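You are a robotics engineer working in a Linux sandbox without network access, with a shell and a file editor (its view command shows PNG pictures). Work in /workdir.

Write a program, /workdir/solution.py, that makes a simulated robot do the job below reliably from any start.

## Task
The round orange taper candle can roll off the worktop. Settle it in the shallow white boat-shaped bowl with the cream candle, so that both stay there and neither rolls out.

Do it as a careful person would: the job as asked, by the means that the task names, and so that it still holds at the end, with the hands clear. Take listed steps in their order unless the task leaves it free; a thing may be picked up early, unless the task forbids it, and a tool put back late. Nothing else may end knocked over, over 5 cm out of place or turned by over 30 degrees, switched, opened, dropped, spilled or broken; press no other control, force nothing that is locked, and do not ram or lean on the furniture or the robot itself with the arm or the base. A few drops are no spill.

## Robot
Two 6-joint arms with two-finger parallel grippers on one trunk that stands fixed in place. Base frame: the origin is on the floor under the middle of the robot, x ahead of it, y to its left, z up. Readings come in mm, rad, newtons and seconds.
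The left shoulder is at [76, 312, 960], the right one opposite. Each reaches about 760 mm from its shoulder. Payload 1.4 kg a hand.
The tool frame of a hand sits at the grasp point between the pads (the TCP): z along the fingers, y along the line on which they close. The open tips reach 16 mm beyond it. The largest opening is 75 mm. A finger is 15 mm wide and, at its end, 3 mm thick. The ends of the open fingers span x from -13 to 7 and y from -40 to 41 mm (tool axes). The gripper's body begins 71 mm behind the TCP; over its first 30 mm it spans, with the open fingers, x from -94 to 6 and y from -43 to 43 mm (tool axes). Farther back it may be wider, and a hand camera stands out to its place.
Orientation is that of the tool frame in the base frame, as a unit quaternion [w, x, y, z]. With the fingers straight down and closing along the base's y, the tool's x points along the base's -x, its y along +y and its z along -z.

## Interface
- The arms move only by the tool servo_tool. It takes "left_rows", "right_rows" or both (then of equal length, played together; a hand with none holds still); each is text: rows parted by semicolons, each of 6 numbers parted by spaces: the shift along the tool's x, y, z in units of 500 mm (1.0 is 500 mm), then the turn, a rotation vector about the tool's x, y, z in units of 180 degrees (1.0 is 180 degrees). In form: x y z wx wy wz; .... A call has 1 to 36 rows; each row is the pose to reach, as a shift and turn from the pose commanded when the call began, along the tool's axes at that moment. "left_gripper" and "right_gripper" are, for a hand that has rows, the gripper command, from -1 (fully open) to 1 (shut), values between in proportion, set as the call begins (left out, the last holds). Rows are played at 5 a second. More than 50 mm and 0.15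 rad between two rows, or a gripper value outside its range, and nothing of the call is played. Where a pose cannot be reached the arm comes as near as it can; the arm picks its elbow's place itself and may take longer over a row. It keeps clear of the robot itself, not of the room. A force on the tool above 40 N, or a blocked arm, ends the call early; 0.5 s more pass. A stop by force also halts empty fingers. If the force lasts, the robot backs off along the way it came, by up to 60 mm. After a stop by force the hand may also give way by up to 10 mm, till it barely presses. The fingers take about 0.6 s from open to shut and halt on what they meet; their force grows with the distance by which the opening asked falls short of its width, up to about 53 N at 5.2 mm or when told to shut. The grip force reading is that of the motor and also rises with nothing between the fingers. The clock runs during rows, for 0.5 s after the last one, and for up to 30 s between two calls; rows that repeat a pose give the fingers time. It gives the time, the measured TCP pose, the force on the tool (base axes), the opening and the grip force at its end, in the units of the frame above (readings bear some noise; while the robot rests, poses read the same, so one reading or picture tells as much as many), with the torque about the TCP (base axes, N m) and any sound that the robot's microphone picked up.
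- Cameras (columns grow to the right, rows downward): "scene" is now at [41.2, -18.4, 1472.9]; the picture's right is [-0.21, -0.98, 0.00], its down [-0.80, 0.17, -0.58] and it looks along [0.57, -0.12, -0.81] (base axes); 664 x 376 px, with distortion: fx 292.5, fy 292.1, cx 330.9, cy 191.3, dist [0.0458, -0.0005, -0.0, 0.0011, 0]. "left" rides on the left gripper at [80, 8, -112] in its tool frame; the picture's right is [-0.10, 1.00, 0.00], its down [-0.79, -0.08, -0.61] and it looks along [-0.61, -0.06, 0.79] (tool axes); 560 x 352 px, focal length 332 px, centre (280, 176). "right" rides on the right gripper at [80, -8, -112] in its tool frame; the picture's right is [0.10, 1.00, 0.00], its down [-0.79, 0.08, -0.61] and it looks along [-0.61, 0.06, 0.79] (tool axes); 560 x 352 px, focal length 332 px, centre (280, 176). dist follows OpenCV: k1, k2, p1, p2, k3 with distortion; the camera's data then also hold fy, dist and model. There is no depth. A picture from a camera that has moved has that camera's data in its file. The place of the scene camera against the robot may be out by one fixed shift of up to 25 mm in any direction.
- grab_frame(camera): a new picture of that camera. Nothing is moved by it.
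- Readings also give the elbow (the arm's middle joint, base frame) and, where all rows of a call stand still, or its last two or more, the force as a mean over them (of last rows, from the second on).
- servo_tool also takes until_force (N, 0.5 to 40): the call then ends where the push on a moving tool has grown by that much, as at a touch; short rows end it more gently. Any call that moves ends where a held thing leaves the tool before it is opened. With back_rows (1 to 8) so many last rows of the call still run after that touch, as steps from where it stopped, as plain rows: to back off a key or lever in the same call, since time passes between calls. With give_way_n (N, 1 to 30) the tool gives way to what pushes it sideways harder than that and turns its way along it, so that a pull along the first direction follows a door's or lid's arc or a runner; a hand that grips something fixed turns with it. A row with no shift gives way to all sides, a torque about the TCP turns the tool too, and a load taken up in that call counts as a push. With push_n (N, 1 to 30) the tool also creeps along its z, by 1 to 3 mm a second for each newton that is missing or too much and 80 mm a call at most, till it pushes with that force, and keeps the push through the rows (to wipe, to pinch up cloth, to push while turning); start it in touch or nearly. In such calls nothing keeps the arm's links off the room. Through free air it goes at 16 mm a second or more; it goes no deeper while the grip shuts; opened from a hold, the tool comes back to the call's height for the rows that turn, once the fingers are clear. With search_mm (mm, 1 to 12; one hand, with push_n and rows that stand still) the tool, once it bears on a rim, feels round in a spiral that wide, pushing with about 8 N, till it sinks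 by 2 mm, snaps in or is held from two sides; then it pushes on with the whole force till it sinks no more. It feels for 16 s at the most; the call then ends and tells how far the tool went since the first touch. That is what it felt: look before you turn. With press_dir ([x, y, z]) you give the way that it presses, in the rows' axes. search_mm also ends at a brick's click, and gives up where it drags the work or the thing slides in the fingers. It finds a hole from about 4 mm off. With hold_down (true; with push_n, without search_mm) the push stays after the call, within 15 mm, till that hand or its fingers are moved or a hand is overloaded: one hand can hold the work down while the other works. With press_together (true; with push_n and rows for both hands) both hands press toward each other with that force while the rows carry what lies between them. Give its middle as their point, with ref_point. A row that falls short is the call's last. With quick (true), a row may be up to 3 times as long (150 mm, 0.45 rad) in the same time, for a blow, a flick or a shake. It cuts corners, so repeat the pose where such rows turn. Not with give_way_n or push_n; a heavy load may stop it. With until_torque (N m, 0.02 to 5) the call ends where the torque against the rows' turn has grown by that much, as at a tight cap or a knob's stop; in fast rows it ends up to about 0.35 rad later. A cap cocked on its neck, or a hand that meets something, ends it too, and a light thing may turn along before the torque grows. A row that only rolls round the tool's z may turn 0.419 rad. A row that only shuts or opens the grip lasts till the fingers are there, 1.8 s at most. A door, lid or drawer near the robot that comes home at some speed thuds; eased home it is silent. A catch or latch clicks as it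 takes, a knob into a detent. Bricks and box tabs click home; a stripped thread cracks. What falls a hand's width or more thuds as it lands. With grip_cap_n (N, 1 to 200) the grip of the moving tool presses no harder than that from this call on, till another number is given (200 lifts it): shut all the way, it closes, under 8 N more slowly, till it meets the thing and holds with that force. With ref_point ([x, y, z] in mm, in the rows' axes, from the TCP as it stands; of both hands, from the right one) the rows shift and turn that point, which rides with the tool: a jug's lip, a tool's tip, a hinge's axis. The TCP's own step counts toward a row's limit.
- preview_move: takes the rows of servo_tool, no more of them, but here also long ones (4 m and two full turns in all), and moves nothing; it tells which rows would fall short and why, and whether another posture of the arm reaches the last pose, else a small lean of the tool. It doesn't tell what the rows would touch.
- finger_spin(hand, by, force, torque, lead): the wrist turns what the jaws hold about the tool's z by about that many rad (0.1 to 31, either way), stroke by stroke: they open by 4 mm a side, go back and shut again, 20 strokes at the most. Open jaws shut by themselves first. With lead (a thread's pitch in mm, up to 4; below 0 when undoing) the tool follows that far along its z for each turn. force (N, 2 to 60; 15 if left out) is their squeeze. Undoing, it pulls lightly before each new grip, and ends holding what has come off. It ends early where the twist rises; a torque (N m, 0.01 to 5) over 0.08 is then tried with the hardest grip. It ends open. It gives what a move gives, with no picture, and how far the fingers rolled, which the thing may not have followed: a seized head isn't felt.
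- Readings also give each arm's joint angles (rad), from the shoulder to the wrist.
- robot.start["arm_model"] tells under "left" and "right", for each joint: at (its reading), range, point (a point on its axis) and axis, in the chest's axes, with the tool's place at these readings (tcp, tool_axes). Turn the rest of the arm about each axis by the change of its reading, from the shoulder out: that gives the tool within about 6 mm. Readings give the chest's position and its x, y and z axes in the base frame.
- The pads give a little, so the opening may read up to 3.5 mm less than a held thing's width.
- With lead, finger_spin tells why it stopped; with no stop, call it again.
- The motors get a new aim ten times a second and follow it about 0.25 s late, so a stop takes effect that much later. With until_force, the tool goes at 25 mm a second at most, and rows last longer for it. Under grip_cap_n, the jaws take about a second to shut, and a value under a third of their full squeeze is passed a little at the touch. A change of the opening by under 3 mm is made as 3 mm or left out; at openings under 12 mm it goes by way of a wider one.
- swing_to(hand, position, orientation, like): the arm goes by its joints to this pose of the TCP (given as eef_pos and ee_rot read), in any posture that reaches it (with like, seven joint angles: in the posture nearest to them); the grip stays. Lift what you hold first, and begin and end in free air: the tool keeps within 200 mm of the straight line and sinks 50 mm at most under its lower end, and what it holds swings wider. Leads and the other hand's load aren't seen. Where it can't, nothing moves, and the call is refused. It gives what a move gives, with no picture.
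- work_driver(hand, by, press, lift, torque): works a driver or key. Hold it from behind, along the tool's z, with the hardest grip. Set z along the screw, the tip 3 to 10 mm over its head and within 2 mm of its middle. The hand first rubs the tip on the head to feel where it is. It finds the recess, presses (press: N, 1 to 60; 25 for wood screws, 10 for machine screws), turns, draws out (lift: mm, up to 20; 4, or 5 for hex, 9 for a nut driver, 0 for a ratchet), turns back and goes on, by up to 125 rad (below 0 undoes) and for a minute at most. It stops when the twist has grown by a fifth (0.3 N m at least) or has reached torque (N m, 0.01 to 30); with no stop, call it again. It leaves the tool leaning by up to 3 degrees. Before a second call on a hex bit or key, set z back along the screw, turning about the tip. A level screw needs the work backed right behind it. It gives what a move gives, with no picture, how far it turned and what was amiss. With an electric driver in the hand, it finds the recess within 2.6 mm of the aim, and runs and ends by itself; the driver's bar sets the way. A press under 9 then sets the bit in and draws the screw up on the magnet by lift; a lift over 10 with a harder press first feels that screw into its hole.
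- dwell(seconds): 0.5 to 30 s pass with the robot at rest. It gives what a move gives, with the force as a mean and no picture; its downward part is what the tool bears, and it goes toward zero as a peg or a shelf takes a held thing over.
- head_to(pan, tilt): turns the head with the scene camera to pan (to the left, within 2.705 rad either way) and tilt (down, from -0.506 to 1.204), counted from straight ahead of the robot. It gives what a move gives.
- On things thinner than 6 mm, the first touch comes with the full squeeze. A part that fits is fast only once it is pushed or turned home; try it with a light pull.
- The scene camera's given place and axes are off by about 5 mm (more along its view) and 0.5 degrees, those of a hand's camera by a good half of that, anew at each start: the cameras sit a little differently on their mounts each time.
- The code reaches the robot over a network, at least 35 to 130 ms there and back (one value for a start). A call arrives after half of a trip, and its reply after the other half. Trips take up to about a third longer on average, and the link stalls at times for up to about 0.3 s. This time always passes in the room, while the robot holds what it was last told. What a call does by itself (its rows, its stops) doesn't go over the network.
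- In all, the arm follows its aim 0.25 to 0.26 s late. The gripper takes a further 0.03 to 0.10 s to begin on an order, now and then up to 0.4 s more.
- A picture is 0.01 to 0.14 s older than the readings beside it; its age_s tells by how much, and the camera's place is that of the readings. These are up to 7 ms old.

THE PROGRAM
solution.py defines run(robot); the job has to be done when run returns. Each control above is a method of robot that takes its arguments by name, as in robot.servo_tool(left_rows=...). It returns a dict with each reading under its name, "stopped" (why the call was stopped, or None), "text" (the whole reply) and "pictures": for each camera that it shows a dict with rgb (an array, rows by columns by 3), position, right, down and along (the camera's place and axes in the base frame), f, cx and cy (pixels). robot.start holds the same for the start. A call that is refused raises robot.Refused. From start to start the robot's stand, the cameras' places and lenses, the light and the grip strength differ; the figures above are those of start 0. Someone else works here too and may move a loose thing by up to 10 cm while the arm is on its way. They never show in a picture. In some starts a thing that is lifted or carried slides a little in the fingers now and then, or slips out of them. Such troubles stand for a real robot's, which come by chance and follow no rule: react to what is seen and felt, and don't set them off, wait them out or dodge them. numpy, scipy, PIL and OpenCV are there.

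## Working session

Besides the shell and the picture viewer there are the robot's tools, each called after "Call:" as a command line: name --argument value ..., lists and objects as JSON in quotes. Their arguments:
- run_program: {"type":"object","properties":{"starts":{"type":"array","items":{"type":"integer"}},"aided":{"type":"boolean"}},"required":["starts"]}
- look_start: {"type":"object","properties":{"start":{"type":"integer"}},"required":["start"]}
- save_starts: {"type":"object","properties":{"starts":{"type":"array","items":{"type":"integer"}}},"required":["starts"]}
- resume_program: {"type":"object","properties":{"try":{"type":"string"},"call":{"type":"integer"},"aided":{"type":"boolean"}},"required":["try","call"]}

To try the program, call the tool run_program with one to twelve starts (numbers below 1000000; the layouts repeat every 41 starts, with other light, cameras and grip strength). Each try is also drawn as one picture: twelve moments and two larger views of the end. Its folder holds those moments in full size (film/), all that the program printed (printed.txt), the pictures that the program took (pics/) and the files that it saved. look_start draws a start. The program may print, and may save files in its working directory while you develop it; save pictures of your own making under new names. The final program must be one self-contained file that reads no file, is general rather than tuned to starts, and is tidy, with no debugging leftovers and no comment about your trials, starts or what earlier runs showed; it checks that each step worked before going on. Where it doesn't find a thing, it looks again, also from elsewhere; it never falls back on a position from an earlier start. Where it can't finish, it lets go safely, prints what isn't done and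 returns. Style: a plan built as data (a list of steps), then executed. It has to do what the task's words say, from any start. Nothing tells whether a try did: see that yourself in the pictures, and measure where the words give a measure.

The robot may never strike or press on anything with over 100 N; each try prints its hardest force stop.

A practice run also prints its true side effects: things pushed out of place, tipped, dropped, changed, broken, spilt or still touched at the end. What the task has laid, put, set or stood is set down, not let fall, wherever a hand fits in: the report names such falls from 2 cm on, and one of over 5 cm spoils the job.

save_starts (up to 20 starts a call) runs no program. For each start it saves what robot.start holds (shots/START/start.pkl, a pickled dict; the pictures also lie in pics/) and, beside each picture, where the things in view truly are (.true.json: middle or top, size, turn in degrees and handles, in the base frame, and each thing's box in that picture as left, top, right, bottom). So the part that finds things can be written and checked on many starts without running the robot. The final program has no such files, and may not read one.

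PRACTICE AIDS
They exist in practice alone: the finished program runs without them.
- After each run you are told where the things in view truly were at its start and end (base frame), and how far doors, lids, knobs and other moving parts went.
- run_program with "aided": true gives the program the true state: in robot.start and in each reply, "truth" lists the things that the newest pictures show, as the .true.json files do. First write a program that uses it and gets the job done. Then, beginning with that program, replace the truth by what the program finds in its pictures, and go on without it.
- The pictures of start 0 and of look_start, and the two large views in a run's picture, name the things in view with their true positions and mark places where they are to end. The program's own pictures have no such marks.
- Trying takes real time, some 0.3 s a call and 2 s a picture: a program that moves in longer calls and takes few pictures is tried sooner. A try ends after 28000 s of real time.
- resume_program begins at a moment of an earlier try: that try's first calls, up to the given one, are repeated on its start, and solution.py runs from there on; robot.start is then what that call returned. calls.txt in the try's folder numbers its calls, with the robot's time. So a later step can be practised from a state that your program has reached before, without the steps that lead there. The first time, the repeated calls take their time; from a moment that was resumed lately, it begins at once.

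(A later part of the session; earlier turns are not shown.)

```bash
cd /workdir/dev && cat p1_model.py
```

```text
"""Settle the orange taper candle in the boat-shaped bowl, with the cream candle.

One Gaussian belief holds the places of the things together with the errors of the arms and
cameras; every picture refines it by matching outlines to edges. Grips and arm poses are
searched against that belief for reach and clearance. Units: mm and rad, in the base frame.
"""
import cv2
import numpy as np
from scipy import ndimage
from scipy.spatial import cKDTree
from scipy.spatial.transform import Rotation

DEG = np.pi / 180
UP = np.array([0.0, 0.0, 1.0])
RNG = np.random.default_rng(0)

# ------------------------------------------------------------------ shapes

# A candle's frame sits at its middle, with x toward the wick. Rows: x, radius.
CANDLE_PROFILE = np.array([(-120, 9.7), (-85, 10.0), (20, 9.1), (60, 7.9), (109, 5.6), (120, 2.0)])
CANDLE_X = np.linspace(-114, 116, 24)
CANDLE_R = np.interp(CANDLE_X, *CANDLE_PROFILE.T)
LYING_HEIGHT, LYING_SLOPE = 8.6, -1.4 * DEG

# The bowl's frame sits under its middle, with x along its length. Its sides dip under its ends.
BOWL_RADII, BOWL_HEIGHT, BOWL_DIP, BOWL_WALL = np.array([154.4, 107.4]), 95.0, 12.0, 4.0
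BOWL_PROFILE = np.array([(0, 0), (.4, .001), (.58, .05), (.65, .1), (.735, .2), (.795, .3),
                         (.845, .4), (.885, .5), (.915, .6), (.965, .8), (1, 1)])

# The worktop's frame sits at its front right corner: x inward along the cabinet, y to the left.
USUAL_WORKTOP_HEIGHT, WORKTOP_THICKNESS = 910.0, 60.0
WORK_RANGE = 1200.0     # how far from the robot's middle the candle is looked for

# A finger's cross-sections in the tool frame. Rows: z, thickness, least x.
FINGER = [(14, 3, -9), (7, 4, -13), (0, 5, -17), (-8, 7, -25), (-17, 10, -35), (-27, 14, -47),
          (-38, 18, -60), (-48, 22, -72), (-57, 25, -90)]
FINGER_CORNER = np.array([5.5, 0.0, 16.0])
FULL_OPENING = 75.0
BITE = 7.8      # how far the fingers' corner reaches past the axis of a candle that they grip


def rim_points(angle):
    return np.stack([BOWL_RADII[0] * np.cos(angle), BOWL_RADII[1] * np.sin(angle),
                     BOWL_HEIGHT - BOWL_DIP * np.sin(angle) ** 2], -1)


def bowl_section(points):
    """For points in the bowl's frame: share of the way out to the rim, and wall and rim heights."""
    unit = points[..., :2] / BOWL_RADII
    share = np.linalg.norm(unit, axis=-1) + 1e-9
    rim = BOWL_HEIGHT - BOWL_DIP * (unit[..., 1] / share) ** 2
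    return share, rim * np.interp(share, *BOWL_PROFILE.T), rim


class BowlField:
    """Distance from points in the bowl's frame to its shell, from a table for one quarter."""
    STEP, SHAPE, FAR = 4.0, (72, 60, 58), 125.0

    def __init__(self):
        rim = rim_points(np.linspace(0, np.pi / 2, 70))
        at = np.linspace(0, len(BOWL_PROFILE) - 1, 70)
        rings = [np.interp(at, np.arange(len(BOWL_PROFILE)), column) for column in BOWL_PROFILE.T]
        shell = np.concatenate([rim * [share, share, height] for share, height in zip(*rings)])
        nodes = np.moveaxis(np.indices(self.SHAPE), 0, -1) * self.STEP
        self.table = np.minimum(cKDTree(shell).query(nodes, distance_upper_bound=self.FAR)[0], self.FAR)

    def __call__(self, points):
        index = np.moveaxis(np.abs(points) / self.STEP, -1, 0)
        return ndimage.map_coordinates(self.table, index, order=1, cval=self.FAR)


def hand_parts(gap):
    """The hand as named groups of spheres (x, y, z, radius) in the tool frame."""
    parts = {name: [(x, sign * (gap / 2 + y), z, 2.0) for z, thick, back in FINGER
                    for x in np.linspace(4, back, (4 - back) // 12 + 2) for y in {thick - 2, 1}
                    if y == thick - 2 or x in (4, back)]
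             for name, sign in (("finger", 1), ("thumb", -1))}
    parts["body"] = [(x, y, z, 6.0) for x in np.linspace(0, -88, 7)
                     for z, half in ((-63, 44), (-80, 37), (-95, 37))
                     for y in np.linspace(-half, half, 5 if x == 0 else 2)]
    parts["wrist"] = [(-44, 0, z, 36) for z in (-125, -160, -195)]
    parts["camera"] = [(x, 0, -124, 11) for x in range(-5, 75, 15)] + [(87, 0, -121, 24)]
    return {name: np.array(spheres, float) for name, spheres in parts.items()}


# ------------------------------------------------------------------ geometry, on stacks of poses

def unit(v):
    return v / (np.linalg.norm(v, axis=-1, keepdims=True) + 1e-12)


def turn(rotvec):
    return Rotation.from_rotvec(rotvec).as_matrix()


def euler(axes, *angles):
    return Rotation.from_euler(axes, np.stack(np.broadcast_arrays(*angles), -1)).as_matrix()


def inverse(rot):
    return np.swapaxes(rot, -1, -2)


def rotate(rot, v):
    return (rot @ v[..., None])[..., 0]


def out_of(frame, points):
    """Points given in a frame (origin, axes), expressed in its parent."""
    return points @ inverse(frame[1]) + frame[0][..., None, :]


def into(frame, points):
    return (points - frame[0][..., None, :]) @ frame[1]


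def direction(azimuth, slope):
    return np.stack([np.cos(azimuth) * np.cos(slope), np.sin(azimuth) * np.cos(slope), np.sin(slope)], -1)


def line_values(middle, axis):
    """A candle as the belief stores it: middle, azimuth and slope."""
    return np.concatenate([middle, np.arctan2(axis[..., 1:2], axis[..., :1]), np.arcsin(axis[..., 2:])], -1)


def line_of(values):
    return values[..., :3], direction(values[..., 3], values[..., 4])


def carried(frame, line):
    """A line (middle, axis) given in a frame, expressed in its parent."""
    return frame[0] + rotate(frame[1], line[0]), rotate(frame[1], line[1])


def undone(frame):
    return -rotate(inverse(frame[1]), frame[0]), inverse(frame[1])


def candle_spine(middle, axis):
    return middle[..., None, :] + CANDLE_X[:, None] * axis[..., None, :]


def hold_for(grips, flip, bite=BITE):
    """The candle's values in the tool frame, from rows of: place along it, and pitch of the fingers against it.
    The camera is on the wick's side or, with a flip of -1, on the foot's."""
    along, pitch = grips.T
    axis = flip * direction(0 * pitch, -pitch)
    middle = FINGER_CORNER + bite * direction(0 * pitch, -pitch - np.pi / 2) - along[:, None] * axis
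    return line_values(middle, axis)


def rod_distance(points, start, end, radii):
    """Distance to a rod whose radii are spread evenly from its start to its end."""
    share = np.clip((points - start) @ (end - start) / np.sum((end - start) ** 2), 0, 1)
    offset = points - start - share[..., None] * (end - start)
    return np.linalg.norm(offset, axis=-1) - np.interp(share, np.linspace(0, 1, len(radii)), radii)


def corner_distance(a, b):
    """Signed distance to the quarter in which a and b are both negative."""
    return np.hypot(np.maximum(a, 0), np.maximum(b, 0)) + np.minimum(np.maximum(a, b), 0)


def short(value, wanted):
    return np.maximum(0, wanted - value)


def grid(*axes):
    return np.stack(np.meshgrid(*axes, indexing="ij"), -1).reshape(-1, len(axes))


def evolve(cost, crowd, spread, rounds=14, low=-np.inf, high=np.inf):
    """Minimise cost, which rates a stack of vectors, beginning with the given crowd."""
    crowd = np.clip(crowd, low, high)
    costs = np.concatenate([cost(part) for part in np.array_split(crowd, len(crowd) // 3000 + 1)])
    for k in range(rounds):
        best = np.argsort(costs)[:24]
        a, b, c = crowd[best][RNG.integers(0, len(best), (3, 240))]
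        noise = RNG.normal(size=a.shape) * spread * RNG.uniform(0.2, 1, (len(a), 1)) * 0.1 ** (k / rounds)
        children = np.clip(a + RNG.uniform(0, 0.8, (len(a), 1)) * (b - c) + noise, low, high)
        crowd, costs = np.r_[crowd[best], children], np.r_[costs[best], cost(children)]
    return crowd[np.argmin(costs)], costs.min()


ARM_RADII = np.array([50, 48, 48, 58, 58, 44, 42, 44, 42, 38.0])


def arm_centres(points, axes):
    """A row of spheres from the shoulder to the wrist's motor, from each joint's point and axis."""
    shoulder, elbow, wrist, hinge, flange = np.moveaxis(points[:, 1:], 1, 0)
    crook = elbow + 55 * np.cross(unit(wrist - elbow), axes[:, 2])
    motor = hinge + 0.7 * axes[:, 4] * ((hinge - flange) * axes[:, 4]).sum(1, keepdims=True)
    return np.stack([*np.linspace(shoulder, elbow, 4), *np.linspace(crook, wrist, 4), hinge, motor], 1)


class Chain:
    """The kinematics of one arm, as its motors read."""
    JOINTS = [0, 1, 3, 4, 5, 6]
    LIMIT_MARGIN, LEAST_ELBOW_BEND = 0.09, 0.42

    def __init__(self, start, side):
        model = start["arm_model"][side]
        chest = np.array(start["chest position"]), np.array(start["chest axes"], float).T
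        self.at = np.array(model["at"])[self.JOINTS]
        self.points = out_of(chest, np.array(model["point"])[self.JOINTS])
        self.axes = unit(np.array(model["axis"])[self.JOINTS]) @ chest[1].T
        self.tcp = out_of(chest, np.array([model["tcp"]]))[0]
        self.tool = Rotation.from_matrix(chest[1] @ np.array(model["tool_axes"]).T).as_matrix()
        self.low, self.high = (np.array(model["range"])[self.JOINTS] + [self.LIMIT_MARGIN, -self.LIMIT_MARGIN]).T
        self.low[2] = self.LEAST_ELBOW_BEND
        self.home = np.array([0.0, 0.14, 2.06, np.pi - 2.2, np.pi / 2, 0.0])

    def links(self, q):
        """Tool position and axes, and each joint's point and axis."""
        rot, shift, points, axes = np.tile(np.eye(3), (len(q), 1, 1)), np.zeros((len(q), 3)), [], []
        for angle, point, axis in zip((q - self.at).T, self.points, self.axes):
            points.append(rot @ point + shift)
            axes.append(rot @ axis)
            rot = rot @ turn(angle[:, None] * axis)
            shift = points[-1] - rot @ point
        return rot @ self.tcp + shift, rot @ self.tool, np.stack(points, 1), np.stack(axes, 1)

    def true_links(self, q, errors):
        """The same with the arm's errors: joint offsets, which move the tool least at home, and a shift."""
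        offsets = np.atleast_2d(errors)[:, :6]
        shift = errors[..., 6:9] + self.links(self.home[None])[0] - self.links(self.home + offsets)[0]
        position, rot, points, axes = self.links(q + offsets)
        return position + shift, rot, points + shift[:, None], axes

    def solve(self, position, rot, errors, seed=None):
        """Joint readings that truly put the tool at these poses, and by how much they miss."""
        offsets = errors[:6]
        position = position - self.true_links(self.home[None], errors)[0] + self.links((self.home + offsets)[None])[0]
        q = np.broadcast_to([0.3, 0.6, 1.0, 0.8, np.pi / 2, 0.0] if seed is None else seed, (len(position), 6))
        for _ in range(12):
            at, tool, points, axes = self.links(q + offsets)
            miss = np.c_[position - at, 200 * Rotation.from_matrix(rot @ inverse(tool)).as_rotvec()]
            effect = np.concatenate([np.cross(axes, at[:, None] - points), 200 * axes], 2)
            wish = (effect @ miss[..., None])[..., 0]
            effect[(q <= self.low) & (wish < 0) | (q >= self.high) & (wish > 0)] = 0
            step = np.linalg.solve(effect @ inverse(effect) + 100 * np.eye(6), effect @ miss[..., None])[..., 0]
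            step *= 0.5 / np.maximum(0.5, np.abs(step).max(1, keepdims=True))
            q = np.clip(q + step, self.low, self.high)
        return q, np.linalg.norm(miss, axis=1)
```

```bash
cd /workdir/dev && cat p2_see.py
```

```text
# ------------------------------------------------------------------ belief

SIDES, THINGS = ("right", "left"), ("bowl", "candle", "cream", "worktop")
ARM_DOUBT = np.r_[np.array([0.5, 0.6, 0.6, 4, 3.5, 3.5]) * DEG, [5] * 3, [2] * 3, [0.3 * DEG] * 3]
DOUBT = {
    "scene": np.r_[[14] * 3, [0.5 * DEG] * 3],      # the head camera's shift and turn
    "right": ARM_DOUBT,                             # joint offsets, shift, the camera's shift and turn
    "left": ARM_DOUBT,
    "play": np.r_[[0.4] * 3, [0.15 * DEG] * 3],      # what differs from picture to picture
    "height": np.array([30.0]),                     # of the worktop
    "worktop": np.array([30, 30, 5 * DEG]),
    "bowl": np.array([30, 30, 10 * DEG]),
    "cream": np.array([5, 5, 4, 3 * DEG, 3 * DEG]),  # in the bowl's frame
    "candle": np.array([30, 30, 0.5, 10 * DEG, 0.3 * DEG]),  # over the worktop, or in the hand that holds it
}
ENDS = np.cumsum([len(doubt) for doubt in DOUBT.values()])
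AT = {name: slice(end - len(doubt), end) for (name, doubt), end in zip(DOUBT.items(), ENDS)}
ARM_DRIFT = np.r_[np.array([0.2, 0.2, 0.2, 0.4, 0.4, 0.4]) * DEG, [1] * 3, [0] * 6]    # after a move of 1 rad
FREE_CANDLE_DOUBT = np.array([8, 8, 8, 5 * DEG, 5 * DEG])
HELD_CANDLE_DOUBT = np.array([3, 1.5, 3, 1.5 * DEG, 3 * DEG])
SLIPPED_CANDLE_DOUBT = np.array([5, 3, 5, 2 * DEG, 8 * DEG])


class Belief:
    """Mean and covariance of all that is estimated. Methods with x take a stack of states."""

    def __init__(self, start):
        self.chains = {side: Chain(start, side) for side in SIDES}
        self.reading = start
        self.mean = np.zeros(ENDS[-1])
        self.mean[AT["height"]] = USUAL_WORKTOP_HEIGHT
        self.cov = np.diag(np.concatenate(list(DOUBT.values())) ** 2)
        self.known = set()
        self.holder = None

    def __getitem__(self, name):
        return self.mean[AT[name]]

    def reset(self, name, value, doubt):
        self.mean, self.cov = self.mean.copy(), self.cov.copy()
        self.mean[AT[name]] = value
        self.cov[AT[name]] = self.cov[:, AT[name]] = 0
        self.loosen(name, doubt)

    def loosen(self, name, doubt):
        self.cov[AT[name], AT[name]] += np.diag(np.square(doubt))

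    def joints(self, side):
        return np.array(self.reading[side + "_joint angles"])[Chain.JOINTS]

    def gap(self, side):
        return self.reading[side + "_finger_gap"]

    def hand(self, side, x=None):
        x = self.mean[None] if x is None else x
        at, tool = self.chains[side].true_links(self.joints(side)[None], x[:, AT[side]])[:2]
        return at + x[:, AT["play"]][:, :3], turn(x[:, AT["play"]][:, 3:]) @ tool

    def frame(self, thing, x=None):
        """Of the bowl or the worktop."""
        x = self.mean[None] if x is None else x
        values = x[:, AT[thing]]
        return np.c_[values[:, :2], x[:, AT["height"]]], turn(values[:, 2:] * UP)

    def line(self, thing, x=None):
        """Middle and axis of a candle."""
        x = self.mean[None] if x is None else x
        middle, axis = line_of(x[:, AT[thing]])
        if thing == "cream":
            return carried(self.frame("bowl", x), (middle, axis))
        if self.holder:
            return carried(self.hand(self.holder, x), (middle, axis))
        return middle + x[:, AT["height"]] * UP, axis

    def allow_for_nudges(self):
        """Loose things may have shifted since the last look, the candle most easily along its length."""
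        self.loosen("bowl", [0.5, 0.5, 0.2 * DEG])
        self.loosen("cream", [0.5, 0.5, 0.3, 0.2 * DEG, 0.2 * DEG])
        self.loosen("candle", [1, 0.8, 1, 0.4 * DEG, 2 * DEG] if self.holder else [1.5, 1.5, 0.2, DEG, 0.1 * DEG])
        slide = np.r_[(3 if self.holder else 7) * line_of(self["candle"])[1], 0, 0]
        self.cov[AT["candle"], AT["candle"]] += np.outer(slide, slide)

    def take(self, side):
        """The fingers have shut on the candle, which centres it between them."""
        middle, axis = (part[0] for part in carried(undone(self.hand(side)), self.line("candle")))
        self.holder = side
        self.reset("candle", line_values(middle * [1, 0, 1], unit(axis * [1, 0, 1])), HELD_CANDLE_DOUBT)

    def let_go(self, doubt):
        middle, axis = (part[0] for part in self.line("candle"))
        self.holder = None
        self.reset("candle", line_values(middle - self["height"] * UP, axis), doubt)


# ------------------------------------------------------------------ pictures

class Edges:
    """The edges of one channel of a picture, looked up by place and by the way they rise."""
    SECTORS = 16

    def __init__(self, channel, least, allowed=True):
        gy, gx = (ndimage.gaussian_filter(channel, 0.9, order=order) for order in ((1, 0), (0, 1)))
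        size = np.hypot(gx, gy)
        v, u = np.nonzero((size > max(least, 3 * np.percentile(size, 25))) & allowed)
        way = unit(np.c_[gx[v, u], gy[v, u]])
        ahead, behind = (ndimage.map_coordinates(size, [v + s * way[:, 1], u + s * way[:, 0]], order=1,
                                                 mode="nearest") for s in (1, -1))
        peak = (size[v, u] >= ahead) & (size[v, u] > behind)
        ridge = np.zeros(size.shape, np.uint8)
        ridge[v[peak], u[peak]] = 1
        _, labels, stats, _ = cv2.connectedComponentsWithStats(ridge)
        keep = peak & (stats[labels[v, u], cv2.CC_STAT_AREA] >= 6)
        shift = (ahead - behind)[keep] / (4 * size[v, u] - 2 * ahead - 2 * behind)[keep]
        self.pixels, self.way, self.shape = np.c_[u, v][keep], way[keep], size.shape
        self.places = np.r_[self.pixels + shift[:, None] * self.way, [[1e4, 1e4]]]
        self.tables = {}

    def table(self, signed):
        """For each sector and pixel, the index of the nearest edge that rises that way."""
        if signed not in self.tables:
            table = np.full((self.SECTORS, *self.shape), -1, np.int32)
            for k, angle in enumerate(np.arange(self.SECTORS) * 2 * np.pi / self.SECTORS):
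                agree = self.way @ [np.cos(angle), np.sin(angle)]
                chosen = np.flatnonzero((agree if signed else np.abs(agree)) > np.cos(24 * DEG))
                if len(chosen):
                    free = np.ones(self.shape, np.uint8)
                    free[self.pixels[chosen, 1], self.pixels[chosen, 0]] = 0
                    labels = cv2.distanceTransformWithLabels(free, cv2.DIST_L2, 5, labelType=cv2.DIST_LABEL_PIXEL)[1]
                    table[k] = chosen[labels - 1]
            self.tables[signed] = table
        return self.tables[signed]

    def nearest(self, rows, columns, normals, signed):
        angle = np.arctan2(normals[..., 1], normals[..., 0])
        sector = np.rint(angle * self.SECTORS / (2 * np.pi)).astype(int) % self.SECTORS
        return self.places[self.table(signed)[sector, rows, columns]]


class Picture:
    """One picture, with its edges and with what the robot itself covers."""

    def __init__(self, camera, data, belief):
        self.camera, self.data, self.belief = camera, data, belief
        red, green, blue = np.moveaxis(data["rgb"].astype(np.float32), -1, 0)
        grey = (red + green + blue) / 3
        level = np.percentile(grey, 85)
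        soft = [ndimage.gaussian_filter(c, 0.8) for c in (red, green, blue)]
        self.orange = (soft[0] > 1.45 * soft[1] + 4) & (soft[0] > 1.7 * soft[2] + 4) & (soft[1] > 0.85 * soft[2])
        self.orange = ndimage.binary_opening(self.orange)
        near_orange = ndimage.binary_dilation(self.orange, iterations=3)
        redness = (red - green) / (red + green + 0.15 * level)
        close_up = camera != "scene"    # close up, the candle's shaded flank looks dark rather than red
        fringe = (ndimage.binary_dilation(ndimage.gaussian_filter(redness, 0.8) > 0.11, iterations=6 if close_up else 2)
                  & ~ndimage.binary_erosion(self.orange, iterations=3, border_value=1))
        leafy = ndimage.binary_opening((soft[1] > 1.08 * soft[0] + 1) & (soft[1] > 1.2 * soft[2] + 1))
        plain = ~near_orange & ~ndimage.binary_dilation(leafy, iterations=3)
        light = Edges(grey / level, 0.012, plain)
        self.edges = {"bowl": light, "worktop": light,
                      "candle": Edges(redness - close_up * 0.4 * blue / level, 0.018, fringe),
                      "cream": Edges((0.5 * (red + green) - blue) / level, 0.008, plain)}
        self.shape = grey.shape
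        self.covered = self.robot_mask()
        self.hidden = {thing: self.covered | near_orange for thing in self.edges}
        self.hidden["candle"] = self.covered & (close_up | ~ndimage.binary_dilation(self.orange))

    def eye(self, x):
        """The camera's frame under each state."""
        position = np.array(self.data["position"], float)
        rot = np.array([self.data[key] for key in ("right", "down", "along")], float).T
        if self.camera == "scene":
            errors = x[:, AT["scene"]] + 0.3 * x[:, AT["play"]]
            return position + errors[:, :3], turn(errors[:, 3:]) @ rot
        q = self.belief.joints(self.camera)
        read_at, read_rot = (part[0] for part in self.belief.chains[self.camera].links(q[None])[:2])
        at, tool = self.belief.hand(self.camera, x)
        mount = x[:, AT[self.camera]][:, 9:]
        return (at + rotate(tool, (position - read_at) @ read_rot + mount[:, :3]),
                tool @ turn(mount[:, 3:]) @ read_rot.T @ rot)

    def project(self, eye, points):
        """Pixels and depths."""
        local = into(eye, points)
        depth = local[..., 2]
        a, b = (np.clip(local[..., k] / np.maximum(depth, 10), -3, 3) for k in (0, 1))
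        if "dist" in self.data:
            k1, k2, p1, p2, k3 = self.data["dist"]
            r = a * a + b * b
            gain = 1 + r * (k1 + r * (k2 + r * k3))
            a, b = a * gain + 2 * p1 * a * b + p2 * (r + 2 * a * a), b * gain + p1 * (r + 2 * b * b) + 2 * p2 * a * b
        f = self.data["f"]
        return np.stack([f * a + self.data["cx"], self.data.get("fy", f) * b + self.data["cy"]], -1), depth

    def on_level(self, pixels, height):
        """Where the rays of these pixels meet a level plane."""
        f = self.data["f"]
        matrix = np.array([[f, 0, self.data["cx"]], [0, self.data.get("fy", f), self.data["cy"]], [0, 0, 1]])
        flat = cv2.undistortPoints(pixels[:, None].astype(float), matrix, np.array(self.data.get("dist", [0.0] * 5)))
        origin, rot = (part[0] for part in self.eye(self.belief.mean[None]))
        rays = np.c_[flat[:, 0], np.ones(len(flat))] @ rot.T
        return origin + rays * ((height - origin[2]) / np.minimum(rays[:, 2], -0.05))[:, None]

    def robot_mask(self):
        mask = np.zeros(self.shape, np.uint8)
        eye = self.eye(self.belief.mean[None])
        ring = direction(np.linspace(0, 2 * np.pi, 10), np.zeros(10))[:, :2]
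        for side, chain in self.belief.chains.items():
            at, tool, *joints = chain.true_links(self.belief.joints(side)[None], self.belief[side])
            own = side == self.camera
            groups = [(out_of((at, tool), spheres[:, :3]), spheres[:, 3] + (0.5 if own else 12))
                      for name, spheres in hand_parts(self.belief.gap(side)).items()
                      if not (own and name in ("wrist", "camera"))]
            if not own:
                arm = arm_centres(*joints)
                groups += [(arm[:, k:k + 2], ARM_RADII[k:k + 2] + 8) for k in range(len(ARM_RADII) - 1)]
            for centres, radii in groups:
                pixels, depth = (part[0] for part in self.project(eye, centres))
                if depth.min() > 30:
                    blob = pixels[:, None] + (self.data["f"] * radii / depth)[:, None, None] * ring
                    cv2.fillConvexPoly(mask, cv2.convexHull(np.rint(blob).astype(np.int32).reshape(-1, 2)), 1)
        return mask > 0


class Outline:
    """Marks along the outline that a thing shows in a picture, under any state."""
    RINGS = np.array([(x, r * np.cos(a), r * np.sin(a)) for x, r in CANDLE_PROFILE
                      for a in np.linspace(0, 2 * np.pi, 32, endpoint=False)])

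    def __init__(self, picture, thing, x, cull=True):
        self.picture, self.thing = picture, thing
        eye = picture.eye(x[None])
        if thing == "bowl":
            angle = np.linspace(0, 2 * np.pi, 80, endpoint=False)
            self.marks, ahead = rim_points(angle), rim_points(angle + 0.01)
        elif thing == "worktop":
            steps = np.arange(15, 560, 20.0)[:, None]
            self.marks = np.r_[steps * [1, 0, 0], steps * [0, 1, 0] - WORKTOP_THICKNESS * UP]
            ahead = self.marks + np.repeat([[1, 0, 0], [0, -1, 0]], len(steps), 0)
        else:
            self.marks, ahead = self.candle_marks(x, eye)
        self.ahead = self.marks + unit(ahead - self.marks)
        if cull and thing != "bowl" and "bowl" in picture.belief.known:
            shown = ~self.behind_bowl(out_of(self.frame(x[None], eye), self.marks)[0], x, eye[0][0])
            self.marks, self.ahead = self.marks[shown], self.ahead[shown]

    def frame(self, x, eye):
        belief = self.picture.belief
        if self.thing in ("bowl", "worktop"):
            return belief.frame(self.thing, x)
        middle, axis = belief.line(self.thing, x)
        across = unit(np.cross(axis, middle - eye[0]))
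        return middle, np.stack([axis, across, np.cross(axis, across)], -1)

    def candle_marks(self, x, eye, count=64):
        """Marks round the silhouette, closer together at its ends."""
        rays = self.RINGS - into(self.frame(x[None], eye), eye[0])[0]
        along = unit((unit(rays[0]) + unit(rays[-1])) * [1, 0, 1])
        flat = np.c_[rays @ np.cross([0, 1, 0], along), rays[:, 1]] / np.maximum(rays @ along, 1)[:, None]
        hull = cv2.convexHull(1000 * flat.astype(np.float32), clockwise=True, returnPoints=False)[:, 0]
        corners = self.RINGS[np.r_[hull, hull[0]]]
        sides = np.diff(corners, axis=0)
        lengths = np.r_[0, np.cumsum(np.linalg.norm(sides * [1, 3, 3], axis=1))]
        at = np.linspace(0, lengths[-1], count, endpoint=False)
        marks = np.stack([np.interp(at, lengths, column) for column in corners.T], 1)
        return marks, marks + sides[np.minimum(np.searchsorted(lengths, at, "right"), len(sides)) - 1]

    def behind_bowl(self, points, x, origin):
        ranges = np.minimum(np.arange(6, 420, 3.0), np.linalg.norm(origin - points, axis=1, keepdims=True))
        rays = points[:, None] + unit(origin - points)[:, None] * ranges[..., None]
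        local = into(tuple(part[0] for part in self.picture.belief.frame("bowl", x[None])), rays)
        share, wall, rim = bowl_section(local)
        inside, low = (share < 1) & (local[..., 2] > wall), local[..., 2] < rim + 2
        return ((inside[:, 1:] != inside[:, :-1]) & low[:, 1:]).any(1)

    def pixels(self, x):
        """For each state and mark: its pixel, the outline's normal there, and its depth."""
        eye = self.picture.eye(x)
        frame = self.frame(x, eye)
        pixels, depth = self.picture.project(eye, out_of(frame, self.marks))
        along = unit(self.picture.project(eye, out_of(frame, self.ahead))[0] - pixels)
        return pixels, np.stack([along[..., 1], -along[..., 0]], -1), depth

    def compare(self, x):
        """For each state and mark: its offset from the nearest like edge, its normal and depth,
        and whether it is in view."""
        pixels, normals, depth = self.pixels(x)
        height, width = self.picture.shape
        columns, rows = np.moveaxis(np.rint(pixels).astype(int), -1, 0)
        shown = (depth > 30) & (columns > 2) & (rows > 2) & (columns < width - 3) & (rows < height - 3)
        columns, rows = np.clip(columns, 0, width - 1), np.clip(rows, 0, height - 1)
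        edges = self.picture.edges[self.thing].nearest(rows, columns, normals, self.thing != "bowl")
        return pixels - edges, normals, depth, shown & ~self.picture.hidden[self.thing][rows, columns]

    def misfit(self, x, reach):
        offsets, _, depth, shown = self.compare(x)
        reach = np.hypot(reach, 1.5 * self.picture.data["f"] / np.maximum(depth, 30))
        return np.where(shown, np.minimum(np.linalg.norm(offsets, axis=-1) / reach, 1), 0.75).sum(1)

    def support(self, x):
        """How many marks are in view, and the share of them that lie on an edge."""
        offsets, _, depth, shown = (part[0] for part in self.compare(x[None]))
        near = np.linalg.norm(offsets, axis=-1) < np.hypot(1.5, 1.2 * self.picture.data["f"] / np.maximum(depth, 30))
        return int(shown.sum()), (near & shown).sum() / max(1, shown.sum())


def effect_on(outlines, x):
    """How each value of the state moves each mark along its normal."""
    steps = np.concatenate(list(DOUBT.values())) * 1e-3
    columns = []
    for outline in outlines:
        pixels, normals, _ = outline.pixels(np.r_[x[None], x + np.diag(steps)])
        columns.append(((pixels[1:] - pixels[0]) * normals[0]).sum(-1) / steps[:, None])
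    return np.concatenate(columns, 1).T


def match(picture, things):
    """The belief's mean and covariance after this picture; the belief itself is left as it is."""
    prior, cov = picture.belief.mean, picture.belief.cov
    outlines = [Outline(picture, thing, prior) for thing in things]
    root = np.linalg.cholesky(cov)
    shown = np.concatenate([outline.compare(prior[None])[3][0] for outline in outlines])
    if not shown.any():
        return prior, cov
    _, sizes, ways = np.linalg.svd(effect_on(outlines, prior)[shown] @ root / np.sqrt(shown.sum()), full_matrices=False)
    basis = ways[:max(1, (sizes > 0.5).sum())] @ root.T
    crowd = np.r_[np.zeros((1, len(basis))), RNG.normal(size=(int(np.clip(600 * sizes[0], 500, 12000)), len(basis)))]
    reach = np.clip(0.4 * sizes[0], 3, 7)
    best, _ = evolve(lambda z: sum(outline.misfit(prior + z @ basis, reach) for outline in outlines)
                     + 0.25 * (z * z).sum(1), crowd, 0.3, 10 if sizes[0] < 5 else 20)
    x = prior + best @ basis
    for reach in (5, 4, 3, 3, 2.5, 2.5, 2.5):
        outlines = [Outline(picture, thing, x) for thing in things]
        offsets, normals, depth, shown = (np.concatenate(parts, 1)[0]
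                                          for parts in zip(*(outline.compare(x[None]) for outline in outlines)))
        per_mm = picture.data["f"] / np.maximum(depth, 30)
        trust = shown * np.maximum(0, 1 - (offsets ** 2).sum(1) / (reach ** 2 + (1.5 * per_mm) ** 2))
        weight = trust / np.hypot(2.0 if picture.camera == "scene" else 1.3, 1.3 * per_mm)
        effect = effect_on(outlines, x) * weight[:, None]
        gain = np.linalg.solve(effect @ cov @ effect.T + np.eye(len(weight)), effect @ cov).T
        x = prior + gain @ (effect @ (x - prior) - weight * (offsets * normals).sum(1))
    cov = cov - gain @ effect @ cov
    return x, (cov + cov.T) / 2


def lying_at(spots):
    """Candles that lie on the worktop, from rows of: the middle's x and y, and the azimuth."""
    return np.c_[spots[:, :2], np.full(len(spots), LYING_HEIGHT), spots[:, 2], np.full(len(spots), LYING_SLOPE)]


def leaning_in_bowl(feet):
    """Candles that rest in the bowl, in its frame, from rows of: the foot's x and y, and the azimuth."""
    foot = np.c_[feet[:, :2], bowl_section(feet)[1] + BOWL_WALL + 10]
    level = direction(feet[:, 2], 0 * feet[:, 2])
    spans = np.arange(60, 232, 4.0)
    share, wall, _ = bowl_section(foot[:, None] + spans[:, None] * level[:, None])
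    rise = wall + 11 - foot[:, 2:]
    touches = (share < 1.03) & (np.hypot(spans, rise) < 245)
    axis = direction(feet[:, 2], np.where(touches, np.arctan2(rise, spans), -1).max(1))
    return line_values(foot + 120 * axis, axis)


def guesses(picture, thing):
    """Ways to search a whole picture for a thing. Each: a crowd of parameters, their spread,
    the map from them to the thing's values, and the doubt about what is found."""
    belief = picture.belief
    feet = grid(np.arange(-110, 111, 10), np.arange(-70, 71, 10), np.arange(0, 360, 6) * DEG)
    feet = feet[bowl_section(feet)[0] < 0.8]
    if thing == "worktop":
        crowd = grid(np.arange(200, 700, 14), np.arange(-750, 100, 14), np.arange(-30, 31, 3) * DEG)
        corners = np.c_[crowd[:, :2], np.full(len(crowd), belief["height"])], turn(crowd[:, 2:] * UP)
        bowl = into(corners, belief.frame("bowl")[0])[:, 0]
        return [(crowd[(bowl[:, :2] > 90).all(1)], [8, 8, 2 * DEG], lambda v: v, DOUBT[thing])]
    if thing == "bowl":
        crowd = grid(np.arange(350, 900, 11), np.arange(-550, 550, 11), np.arange(0, 180, 15) * DEG)
        if thing in belief.known:
            crowd = belief[thing] + grid(*[np.arange(-120, 121, 8)] * 2, np.arange(-60, 61, 10) * DEG)
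        return [(crowd, [8, 8, 8 * DEG], lambda v: v, DOUBT[thing])]
    if thing == "cream":
        return [(feet, [6, 6, 4 * DEG], leaning_in_bowl, DOUBT[thing])]
    if belief.holder:
        # The hand's camera tells well how the candle has swung in the fingers; the head's, how far it has slid.
        middle, axis = line_of(belief[thing])
        if picture.camera == "scene":
            slides = grid(np.arange(-40, 41, 2.0))
            return [(slides, [2], lambda v: belief[thing] + v * np.r_[axis, 0, 0], HELD_CANDLE_DOUBT)]

        def swung(v):
            along = np.full(len(v), (FINGER_CORNER - middle) @ axis)
            return hold_for(np.c_[along, v[:, 0]], np.sign(axis[0]), np.clip(v[:, 1:], 0, 20))
        return [(grid(np.arange(-60, 90, 2) * DEG, np.arange(0, 19, 2)), [3 * DEG, 2], swung, HELD_CANDLE_DOUBT)]
    rows, columns = np.nonzero(picture.orange)
    if len(rows) < 20:
        return []
    chosen = RNG.integers(0, len(rows), 15000)
    middles = picture.on_level(np.c_[columns, rows][chosen], belief["height"][0] + LYING_HEIGHT)
    spots = np.c_[middles[:, :2], RNG.uniform(-np.pi, np.pi, len(middles))]
    possible = np.linalg.norm(middles[:, :2], axis=1) < WORK_RANGE
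    if "worktop" in belief.known:
        possible &= (into(belief.frame("worktop"), middles)[0, :, :2] > -25).all(1)
    if "bowl" in belief.known:
        spines = candle_spine(middles, line_of(lying_at(spots))[1])
        possible &= (bowl_section(into(belief.frame("bowl"), spines))[0] > 0.6).all(1)
    ways = [(spots[possible], [8, 8, 4 * DEG], lying_at, DOUBT[thing])] if possible.sum() >= 100 else []
    if "bowl" in belief.known:
        def in_bowl(v):
            values = leaning_in_bowl(v) + np.abs(v[:, 3:]) * [0, 0, 1, 0, 0]
            values[:, :3] = out_of(belief.frame("bowl"), values[:, :3])[0] - belief["height"] * UP
            return values + [0, 0, 0, belief["bowl"][2], 0]
        ways.append((np.c_[feet, RNG.uniform(0, 20, len(feet))], [6, 6, 4 * DEG, 3], in_bowl, FREE_CANDLE_DOUBT))
    return ways


def candidates(picture, thing):
    """Search the whole picture for a thing; gives its likeliest values, each with its doubt."""
    mean = picture.belief.mean
    found = []
    for crowd, spread, to_values, doubt in guesses(picture, thing):
        def states(parameters):
            x = np.tile(mean, (len(parameters), 1))
            x[:, AT[thing]] = to_values(parameters)
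            return x

        def misfits(outline, reach):
            return lambda parameters: outline.misfit(states(parameters), reach)

        rough = misfits(Outline(picture, thing, states(crowd[len(crowd) // 2][None])[0], cull=False), 5)
        ranked = crowd[np.argsort(np.concatenate([rough(part) for part in np.array_split(crowd, 20)]))]
        for _ in range(8):
            near = (np.abs(ranked - ranked[0]) < 3 * np.array(spread)).all(1)
            fine = misfits(Outline(picture, thing, states(ranked[:1])[0], cull=False), 3)
            best, misfit = evolve(fine, ranked[near][:100], np.array(spread), 6)
            found.append((misfit, to_values(best[None])[0], doubt))
            ranked = ranked[~near]
            if not len(ranked):
                break
    return [entry[1:] for entry in sorted(found, key=lambda entry: entry[0])[:4]]


ENOUGH_MARKS = 14
SUPPORT_TO_KEEP, SUPPORT_TO_FIND, SUPPORT_BEYOND_DOUBT = 0.55, 0.75, 0.85


def fits(count, share):
    return count >= ENOUGH_MARKS and share >= SUPPORT_TO_KEEP


def merit(count, share):
    return count * share ** 3


def merit_in(pictures, thing):
    """How well these pictures bear out the believed place of a thing."""
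    states = [match(picture, [thing])[0] for picture in pictures]
    return sum(merit(*Outline(picture, thing, x).support(x)) for picture, x in zip(pictures, states))


def locate(picture, others, thing, tries, count_now, share_now):
    """Try a thing at other values. The best goes into the belief if it clearly beats the present fit,
    in this picture together with the others of the same moment."""
    belief = picture.belief
    before = belief.mean, belief.cov
    best, most = before, 1.25 * merit(count_now, share_now) + (merit_in(others, thing) if thing in belief.known else 0)
    needed = max(SUPPORT_TO_FIND, share_now + 0.1 if count_now >= ENOUGH_MARKS else 0)
    enough = ENOUGH_MARKS if thing == "candle" and belief.holder == picture.camera else 2 * ENOUGH_MARKS
    for values, doubt in tries:
        belief.reset(thing, values, doubt)
        belief.mean, belief.cov = match(picture, [thing])
        count, share = Outline(picture, thing, belief.mean).support(belief.mean)
        if count >= enough and share >= needed:
            total = merit(count, share) + merit_in(others, thing)
            if total > most:
                best, most = (belief.mean, belief.cov), total
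        belief.mean, belief.cov = before
    belief.mean, belief.cov = best
    return best is not before


def find(picture, others, thing, seen, count, share):
    """Search for a thing that fits the picture badly or not at all. Gives whether it was found."""
    belief, from_head = picture.belief, picture.camera == "scene"
    if thing == "candle" and belief.holder:
        if from_head and count < ENOUGH_MARKS:
            return False
        if locate(picture, others, thing, [(belief[thing], SLIPPED_CANDLE_DOUBT)], count, share):
            return True
        worth_it = from_head or thing not in seen
    else:
        unseen_in_full_view = thing not in seen and count >= 2 * ENOUGH_MARKS
        worth_it = {"candle": True, "bowl": from_head, "worktop": from_head and "bowl" in seen,
                    "cream": (from_head or unseen_in_full_view) and "bowl" in seen}[thing]
    return worth_it and locate(picture, others, thing, candidates(picture, thing), count, share)


def absorb(picture, others):
    """Update the belief with a picture; a thing that is not where it was is searched for.
    Gives the things that the picture confirms."""
    belief = picture.belief
    belief.reset("play", 0, DOUBT["play"])
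    seen = [thing for thing in THINGS if thing in belief.known]
    while seen:
        x, cov = match(picture, seen)
        fitting = [thing for thing in seen if fits(*Outline(picture, thing, x).support(x))]
        if fitting == seen:
            belief.mean, belief.cov = x, cov
            break
        seen = fitting
    seen = set(seen)
    for thing in THINGS:
        count, share = 0, 0
        if thing in belief.known:
            count, share = Outline(picture, thing, belief.mean).support(belief.mean)
            if not fits(count, share):
                seen.discard(thing)
            in_view = count >= ENOUGH_MARKS / 2
            if thing == "worktop" or (share >= SUPPORT_BEYOND_DOUBT if in_view else thing != "candle"):
                continue
        if find(picture, others, thing, seen, count, share):
            belief.known.add(thing)
            seen.add(thing)
    return seen
```

```bash
cd /workdir/dev && cat p3_plan.py
```

```text
# ------------------------------------------------------------------ planning

APPROACH_GAP, RELEASE_GAP = 42.0, 32.0      # finger openings
HOVER = 60.0                                # back along the fingers, before and after a grip
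HAND_ROOM, CANDLE_ROOM = 18.0, 2.5          # clearances wished for in the bowl
RELEASE_HEIGHT = 54.0                       # of the candle's middle in the bowl, just above where it rests
BALANCE_POINT = -15.0                       # along the candle
EDGE_MARGIN, SPOT_ROOM = 75.0, 30.0         # from a candle that is laid down: to the edge, to other things
TOLERABLE = 10.0                            # the cost, in mm of clearance missed, up to which a pose will do

# A grip: place along the candle, and pitch of the fingers against it.
# A lay: middle, azimuth and slope of the candle, and the hand's roll about it.
GRIP_LOW, GRIP_HIGH = np.array([-85, 8 * DEG]), np.array([60, 40 * DEG])
GRIP_SPREAD, LAY_SPREAD = np.array([10, 3 * DEG]), np.array([5, 5, 2, 4 * DEG, 2 * DEG, 5 * DEG])
LAY_LIMIT = np.array([np.inf] * 4 + [20 * DEG, 60 * DEG])
LYING_ROLL = 12 * DEG
# A spot: place and azimuth of a lying candle, in the worktop's frame.
SPOT_LOW, SPOT_HIGH = np.array([EDGE_MARGIN, 100, -2 * np.pi]), np.array([250, 800, 2 * np.pi])
SPOT_SPREAD = np.array([8, 8, 4 * DEG])


def tool_for(line, roll, hold):
    """The tool poses that bring the held candle to these lines."""
    values = line_values(*line)
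    rot = (euler("ZYX", values[..., 3], -values[..., 4], roll)
           @ inverse(euler("ZYX", hold[..., 3], -hold[..., 4], np.pi)))
    return line[0] - rotate(rot, hold[..., :3]), rot


def between(low, high, count):
    return RNG.uniform(low, high, (count, len(low)))


def around(centre, spread, count):
    return centre + RNG.normal(size=(count, len(centre))) * spread * np.linspace(0, 2, count)[:, None]


def stretch(q):
    """The cost of an arm that is nearly straight."""
    return 15 * short(q[:, 2], 0.75) + 60 * short(q[:, 2], 0.6)


def least(clearances, *ignored):
    return np.min([value for name, value in clearances.items() if name not in ignored], 0)


class Planner:
    """Searches poses and routes for reach and clearance, in the room as the belief has it."""

    def __init__(self, belief):
        self.belief, self.bowl_distance = belief, BowlField()
        self.mounts = {}
        for side in SIDES:
            data, tool = belief.reading["pictures"][side], belief.hand(side)
            self.mounts[side] = (into(tool, np.array([data["position"]]))[0, 0],
                                 tool[1][0].T @ np.array([data[key] for key in ("right", "down", "along")]).T)
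        self.head = np.array(belief.reading["pictures"]["scene"]["position"])

    def links(self, side, q):
        return self.belief.chains[side].true_links(np.atleast_2d(q), self.belief[side])

    def solve(self, side, at, tool, seed=None):
        return self.belief.chains[side].solve(at, tool, self.belief[side], seed)

    def shifted(self, side, q, shift):
        """The joints that shift the tool from where these joints put it."""
        at, tool = self.links(side, q)[:2]
        return self.solve(side, at + shift, tool, q)[0][0]

    def arm(self, side, q, gap, every=1):
        """Centres and radii of spheres round the hand and arm; the small ones may be thinned out."""
        at, tool, *joints = self.links(side, q)
        hand = np.concatenate(list(hand_parts(gap).values()))
        hand = hand[(np.arange(len(hand)) % every == 0) | (hand[:, 3] > 20) | (hand[:, 2] == FINGER[0][0])]
        return np.concatenate([out_of((at, tool), hand[:, :3]), arm_centres(*joints)], 1), np.r_[hand[:, 3], ARM_RADII]

    def arm_and_load(self, side, q, gap):
        """The same, thinned out, together with the candle if this hand holds it."""
        centres, radii = self.arm(side, q, gap, 6)
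        if self.belief.holder != side:
            return centres, radii
        spine = candle_spine(*carried(self.links(side, q)[:2], line_of(self.belief["candle"])))
        some = [0, *range(1, len(CANDLE_R), 2)]
        return np.concatenate([centres, spine[:, some]], 1), np.r_[radii, CANDLE_R[some]]

    def clearances(self, side, centres, radii):
        """By obstacle, the least clearance of each set of spheres. Whatever stands farther back on the
        worktop than the bowl's middle is not looked at, and is avoided as a whole."""
        belief = self.belief
        worktop, bowl = belief.frame("worktop"), belief.frame("bowl")
        x, y, z = np.moveaxis(into(worktop, centres), -1, 0)
        in_bowl = into(bowl, centres)
        beside_bowl = (np.linalg.norm(in_bowl[..., :2] / BOWL_RADII, axis=-1) - 1) * BOWL_RADII[1]
        other = SIDES[side == "right"]
        at, tool, joints, _ = (part[0] for part in self.links(other, belief.joints(other)))
        distances = {
            "worktop": corner_distance(-x, z),
            "cabinet": corner_distance(-x, y),
            "back": corner_distance(into(worktop, bowl[0])[0, 0, 0] + 45 - x, 15 - beside_bowl),
            "bowl": self.bowl_distance(in_bowl) - BOWL_WALL / 2,
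            "other forearm": rod_distance(centres, joints[2], joints[3], [55]),
            "other hand": rod_distance(centres, joints[3], at, [60, 75, 45]),
            "other camera": rod_distance(centres, joints[5], at + tool @ self.mounts[other][0], [40])}
        for thing in belief.known & ({"cream"} if belief.holder else {"cream", "candle"}):
            distances[thing] = rod_distance(centres, *candle_spine(*belief.line(thing))[0, [0, -1]], CANDLE_R)
        return {name: (distance - radii).min(-1) for name, distance in distances.items()}

    def clear_above(self, side, centres, radii, rises):
        """The clearances of spheres that also have to pass through these heights above."""
        return self.clearances(side, np.concatenate([centres + rise * UP for rise in rises], 1),
                               np.tile(radii, len(rises)))

    # Costs are in mm of clearance missed.

    def rate_lying(self, side, line, roll, hold):
        """Joints and cost of the hand at a candle on the worktop."""
        at, tool = tool_for(line, roll, hold)
        q, miss = self.solve(side, at, tool)
        miss_above = self.solve(side, at - HOVER * tool[..., 2], tool, q)[1]
        centres, radii = self.arm(side, q, APPROACH_GAP, 3)
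        room = self.clearances(side, centres, radii)
        return q, (2 * miss + 0.5 * miss_above + stretch(q) + 3 * short(room["worktop"], 0)
                   + short(least(room, "worktop", "candle", "back"), 22) + 0.2 * short(room["back"], 0))

    def rate_in_bowl(self, side, lays, hold):
        """Joints and cost of the hand that holds the candle at these lays in the bowl's frame."""
        line = carried(self.belief.frame("bowl"), line_of(lays))
        q, miss = self.solve(side, *tool_for(line, lays[:, 5], hold))
        room = least(self.clear_above(side, *self.arm(side, q, RELEASE_GAP), (0, 20)), "candle")
        return q, 2 * miss + stretch(q) + short(room, HAND_ROOM) + self.rate_lay(side, lays)

    def rate_lay(self, side, lays):
        spine = candle_spine(*line_of(lays))
        share, wall, rim = bowl_section(spine)
        outside = (short(spine[..., 2], wall) + short(rim - 10, spine[..., 2]) + 100 * short(0.95, share)).max(1)
        room = self.clear_above(side, out_of(self.belief.frame("bowl"), spine), CANDLE_R, (0, 15, 30, 45, 60))
        return (3 * short(np.minimum(room["bowl"], room["cream"]), CANDLE_ROOM) + 3 * outside
                + 0.1 * lays[:, 2] - 0.1 * RELEASE_HEIGHT + 0.7 * short(RELEASE_HEIGHT, lays[:, 2]))

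    def fitting_lays(self, side, count):
        lays = between([-40, -45, 35, -np.pi, -12 * DEG, -50 * DEG], [40, 45, 66, np.pi, 12 * DEG, 50 * DEG], 5 * count)
        return lays[np.argsort(self.rate_lay(side, lays))[:count]]

    def plan_bowl(self, side, from_where_it_lies):
        """The best hold and lay for setting the candle into the bowl, and their cost."""
        line = self.belief.line("candle")
        low, high = np.r_[-LAY_LIMIT, GRIP_LOW, -LYING_ROLL], np.r_[LAY_LIMIT, GRIP_HIGH, LYING_ROLL]
        spread = np.r_[LAY_SPREAD, GRIP_SPREAD, 3 * DEG]

        def search(flip, crowd, rounds):
            def cost(v):
                hold = hold_for(v[:, 6:8], flip)
                total = self.rate_in_bowl(side, v[:, :6], hold)[1] + 0.02 * np.abs(v[:, 6] - BALANCE_POINT)
                return total + (self.rate_lying(side, line, v[:, 8], hold)[1] if from_where_it_lies else 0)
            best, value = evolve(cost, crowd, spread, rounds, low, high)
            return value, flip, best

        lays = self.fitting_lays(side, 2400)
        crowd = np.c_[lays, between(low[6:], high[6:], len(lays))]
        forward = carried(self.belief.frame("bowl"), line_of(lays))[1] @ [1, 0.4, 0] < 0
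        families = [search(flip, crowd[(forward == (flip > 0)) & (np.abs(crowd[:, 6] - along) < 24)], 7)
                    for flip in (1, -1) for along in (-60, -12, 36)]
        value, flip, best = min((search(flip, around(best, spread, 200), 18)
                                 for _, flip, best in sorted(families, key=lambda result: result[0])[:3]),
                                key=lambda result: result[0])
        return hold_for(best[None, 6:8], flip)[0], best[:6], value

    def goal_in_bowl(self, side, lay):
        """For the candle as it is held now: the joints, the lay and its cost, beginning near the given lay."""
        hold = self.belief["candle"]

        def cost(v):
            return self.rate_in_bowl(side, v, hold)[1] + 0.05 * np.abs((v - lay) / LAY_SPREAD).sum(1)
        best, value = evolve(cost, around(lay, LAY_SPREAD, 300), LAY_SPREAD / 2, 10, -LAY_LIMIT, LAY_LIMIT)
        return self.rate_in_bowl(side, best[None], hold)[0][0], best, value

    def goal_lying(self, side, line, hold):
        """The joints for a hold at a candle on the worktop, and their cost."""
        rolls = np.linspace(-LYING_ROLL, LYING_ROLL, 25)
        q, cost = self.rate_lying(side, line, rolls, hold)
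        best = np.argmin(cost + 5 * np.abs(rolls))
        return q[best], cost[best]

    def lying_line(self, spots):
        return carried(self.belief.frame("worktop"), line_of(lying_at(spots)))

    def room_at(self, spots):
        """The clearance of a candle that comes down onto these spots."""
        room = self.clear_above("right", candle_spine(*self.lying_line(spots)), CANDLE_R, (0, 45, 90))
        return least(room, "worktop", "candle", "other hand", "other camera", "other forearm")

    def rate_spot(self, spots):
        """A candle that is laid down needs room, and has to lie square to the edge so as not to roll off."""
        return short(self.room_at(spots), SPOT_ROOM) + 100 * short(np.abs(np.cos(spots[:, 2])), 0.93)

    def rate_hold_at(self, side, spots, hold):
        """The cost of having this hold at these spots, with reach to spare."""
        q, cost = self.rate_lying(side, self.lying_line(spots), np.zeros(len(spots)), hold)
        return cost + 10 * short(q[:, 2], 1.0)

    def plan_spot(self, side):
        """A spot nearby for the candle that this hand holds."""
        here = into(self.belief.frame("worktop"), self.belief.line("candle")[0])[0, 0, :2]

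        def cost(v):
            return (self.rate_spot(v) + self.rate_hold_at(side, v, self.belief["candle"])
                    + 0.01 * np.hypot(*(v[:, :2] - here).T))
        return evolve(cost, between(SPOT_LOW, SPOT_HIGH, 2500), SPOT_SPREAD, 12, SPOT_LOW, SPOT_HIGH)[0]

    def plan_shift(self, mover, taker, next_hold):
        """How an arm best brings the candle to where the taker can get the next hold, or toward there.
        Gives the rating of that, the cost of the move alone, the mover's hold and the spot."""
        line = self.belief.line("candle")
        low = np.r_[SPOT_LOW, GRIP_LOW, -LYING_ROLL, -LYING_ROLL]
        high = np.r_[SPOT_HIGH, GRIP_HIGH + [30, 0], LYING_ROLL, LYING_ROLL]

        def search(flip):
            def moving(v):
                hold = hold_for(v[:, 3:5], flip)
                return (self.rate_lying(mover, line, v[:, 5], hold)[1] + 0.03 * np.abs(v[:, 3] - BALANCE_POINT)
                        + self.rate_lying(mover, self.lying_line(v), v[:, 6], hold)[1] + self.rate_spot(v))

            def rating(v):
                taking = self.rate_hold_at(taker, v, next_hold)
                return moving(v) + np.minimum(taking, 0.1 * taking + 0.9 * TOLERABLE)
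            spread = np.r_[2 * SPOT_SPREAD, GRIP_SPREAD, 3 * DEG, 3 * DEG]
            best, value = evolve(rating, between(low, high, 2400), spread, 16, low, high)
            return value, moving(best[None])[0], hold_for(best[None, 3:5], flip)[0], best[:3]
        return min(search(1), search(-1), key=lambda result: result[0])

    def plan_view(self, side, target, unlike=()):
        """Joints from which the hand's camera has the target in the part of its picture that the fingers
        leave free, from above, without hiding it from the head."""
        chain, now = self.belief.chains[side], self.belief.joints(side)
        sight = rotate(self.mounts[side][1], unit(np.array([0, -0.27, 1])))

        def cost(q):
            at, tool = self.links(side, q)[:2]
            ray = target - at - rotate(tool, self.mounts[side][0])
            centres, radii = self.arm_and_load(side, q, FULL_OPENING)
            hiding = (rod_distance(centres, self.head, target, [0, 150]) - radii).min(1)
            return (300 * np.linalg.norm(unit(ray) - rotate(tool, sight), axis=1)
                    + 0.15 * np.abs(np.linalg.norm(ray, axis=1) - 360) + 100 * short(-unit(ray)[:, 2], 0.65)
                    + 2 * short(least(self.clearances(side, centres, radii)), 70) + 0.6 * short(hiding, 0)
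                    + 3 * np.abs(q - now).sum(1) + sum(40 * short(np.abs(q - old).max(1), 1.0) for old in unlike))
        low = np.maximum(chain.low, [-0.3, -0.6, 0, -0.5, 0.6, -1.7])
        high = np.minimum(chain.high, [1.3, 1, 2.3, 2, 2.5, 1.7])
        return evolve(cost, between(low, high, 3000), np.full(6, 0.1), 16, low, high)[0]

    def room_along(self, side, paths, gap):
        """The clearance of the arm and of what it holds, at each point of a stack of joint paths."""
        spheres = self.arm_and_load(side, paths.reshape(-1, 6), gap)
        return least(self.clearances(side, *spheres)).reshape(paths.shape[:-1])

    def plan_step_back(self, side, distance):
        """Joints a short way back along the fingers, or as near to that way as is clear."""
        start = self.belief.joints(side)
        at, tool = self.links(side, start)[:2]
        leans = np.r_[np.zeros((1, 3)), between([-0.4, -0.4, 0], [0.4, 0.4, 1.2], 150)]
        ends = at + distance * unit(leans - tool[0, :, 2])
        q, miss = self.solve(side, ends, np.tile(tool, (len(ends), 1, 1)), start)
        room = self.room_along(side, np.linspace(np.tile(start, (len(q), 1)), q, 6, axis=1), self.belief.gap(side))
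        return q[np.argmin((short(room, 20) ** 2).mean(1) / 10 + 0.2 * miss + np.linalg.norm(leans, axis=1))]

    def plan_route(self, side, goal, gap, margin):
        """Joint waypoints to the goal that keep the margin where they can, or None if there is no way."""
        chain, start = self.belief.chains[side], self.belief.joints(side)

        def paths(vias, count=7):
            corners = [np.tile(start, (len(vias), 1)), vias[:, :6], vias[:, 6:], np.tile(goal, (len(vias), 1))]
            return np.concatenate([np.linspace(a, b, count, endpoint=False, axis=1)
                                   for a, b in zip(corners, corners[1:])] + [corners[-1][:, None]], 1)

        def cost(vias):
            path = paths(vias)
            steps = np.linalg.norm(np.diff(path, axis=1) * [500, 500, 400, 220, 200, 120], axis=2)
            tight = (short(self.room_along(side, path, gap), margin) / margin) ** 3
            return (steps * (1 + 6 * (tight[:, 1:] + tight[:, :-1])) + steps ** 2 / 200).sum(1)

        best = np.r_[(2 * start + goal) / 3, (start + 2 * goal) / 3]
        room = self.room_along(side, paths(best[None], 14), gap)[0]
        needed = min(room[0], room[-1], 0.5 * margin)
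        if room.min() < margin:
            ends = np.tile([start, goal], (60, 1))
            at, tool = self.links(side, ends)[:2]
            raised = self.solve(side, at + between([-50, -20, 0], [10, 20, 130], len(at)), tool, ends)[0]
            crowd = np.r_[best[None], raised.reshape(-1, 12)]
            best = evolve(cost, crowd, np.full(12, 0.06), 12, np.tile(chain.low, 2), np.tile(chain.high, 2))[0]
            room = self.room_along(side, paths(best[None], 14), gap)[0]
        return paths(best[None], 30)[0] if room.min() > needed - 3 else None
```

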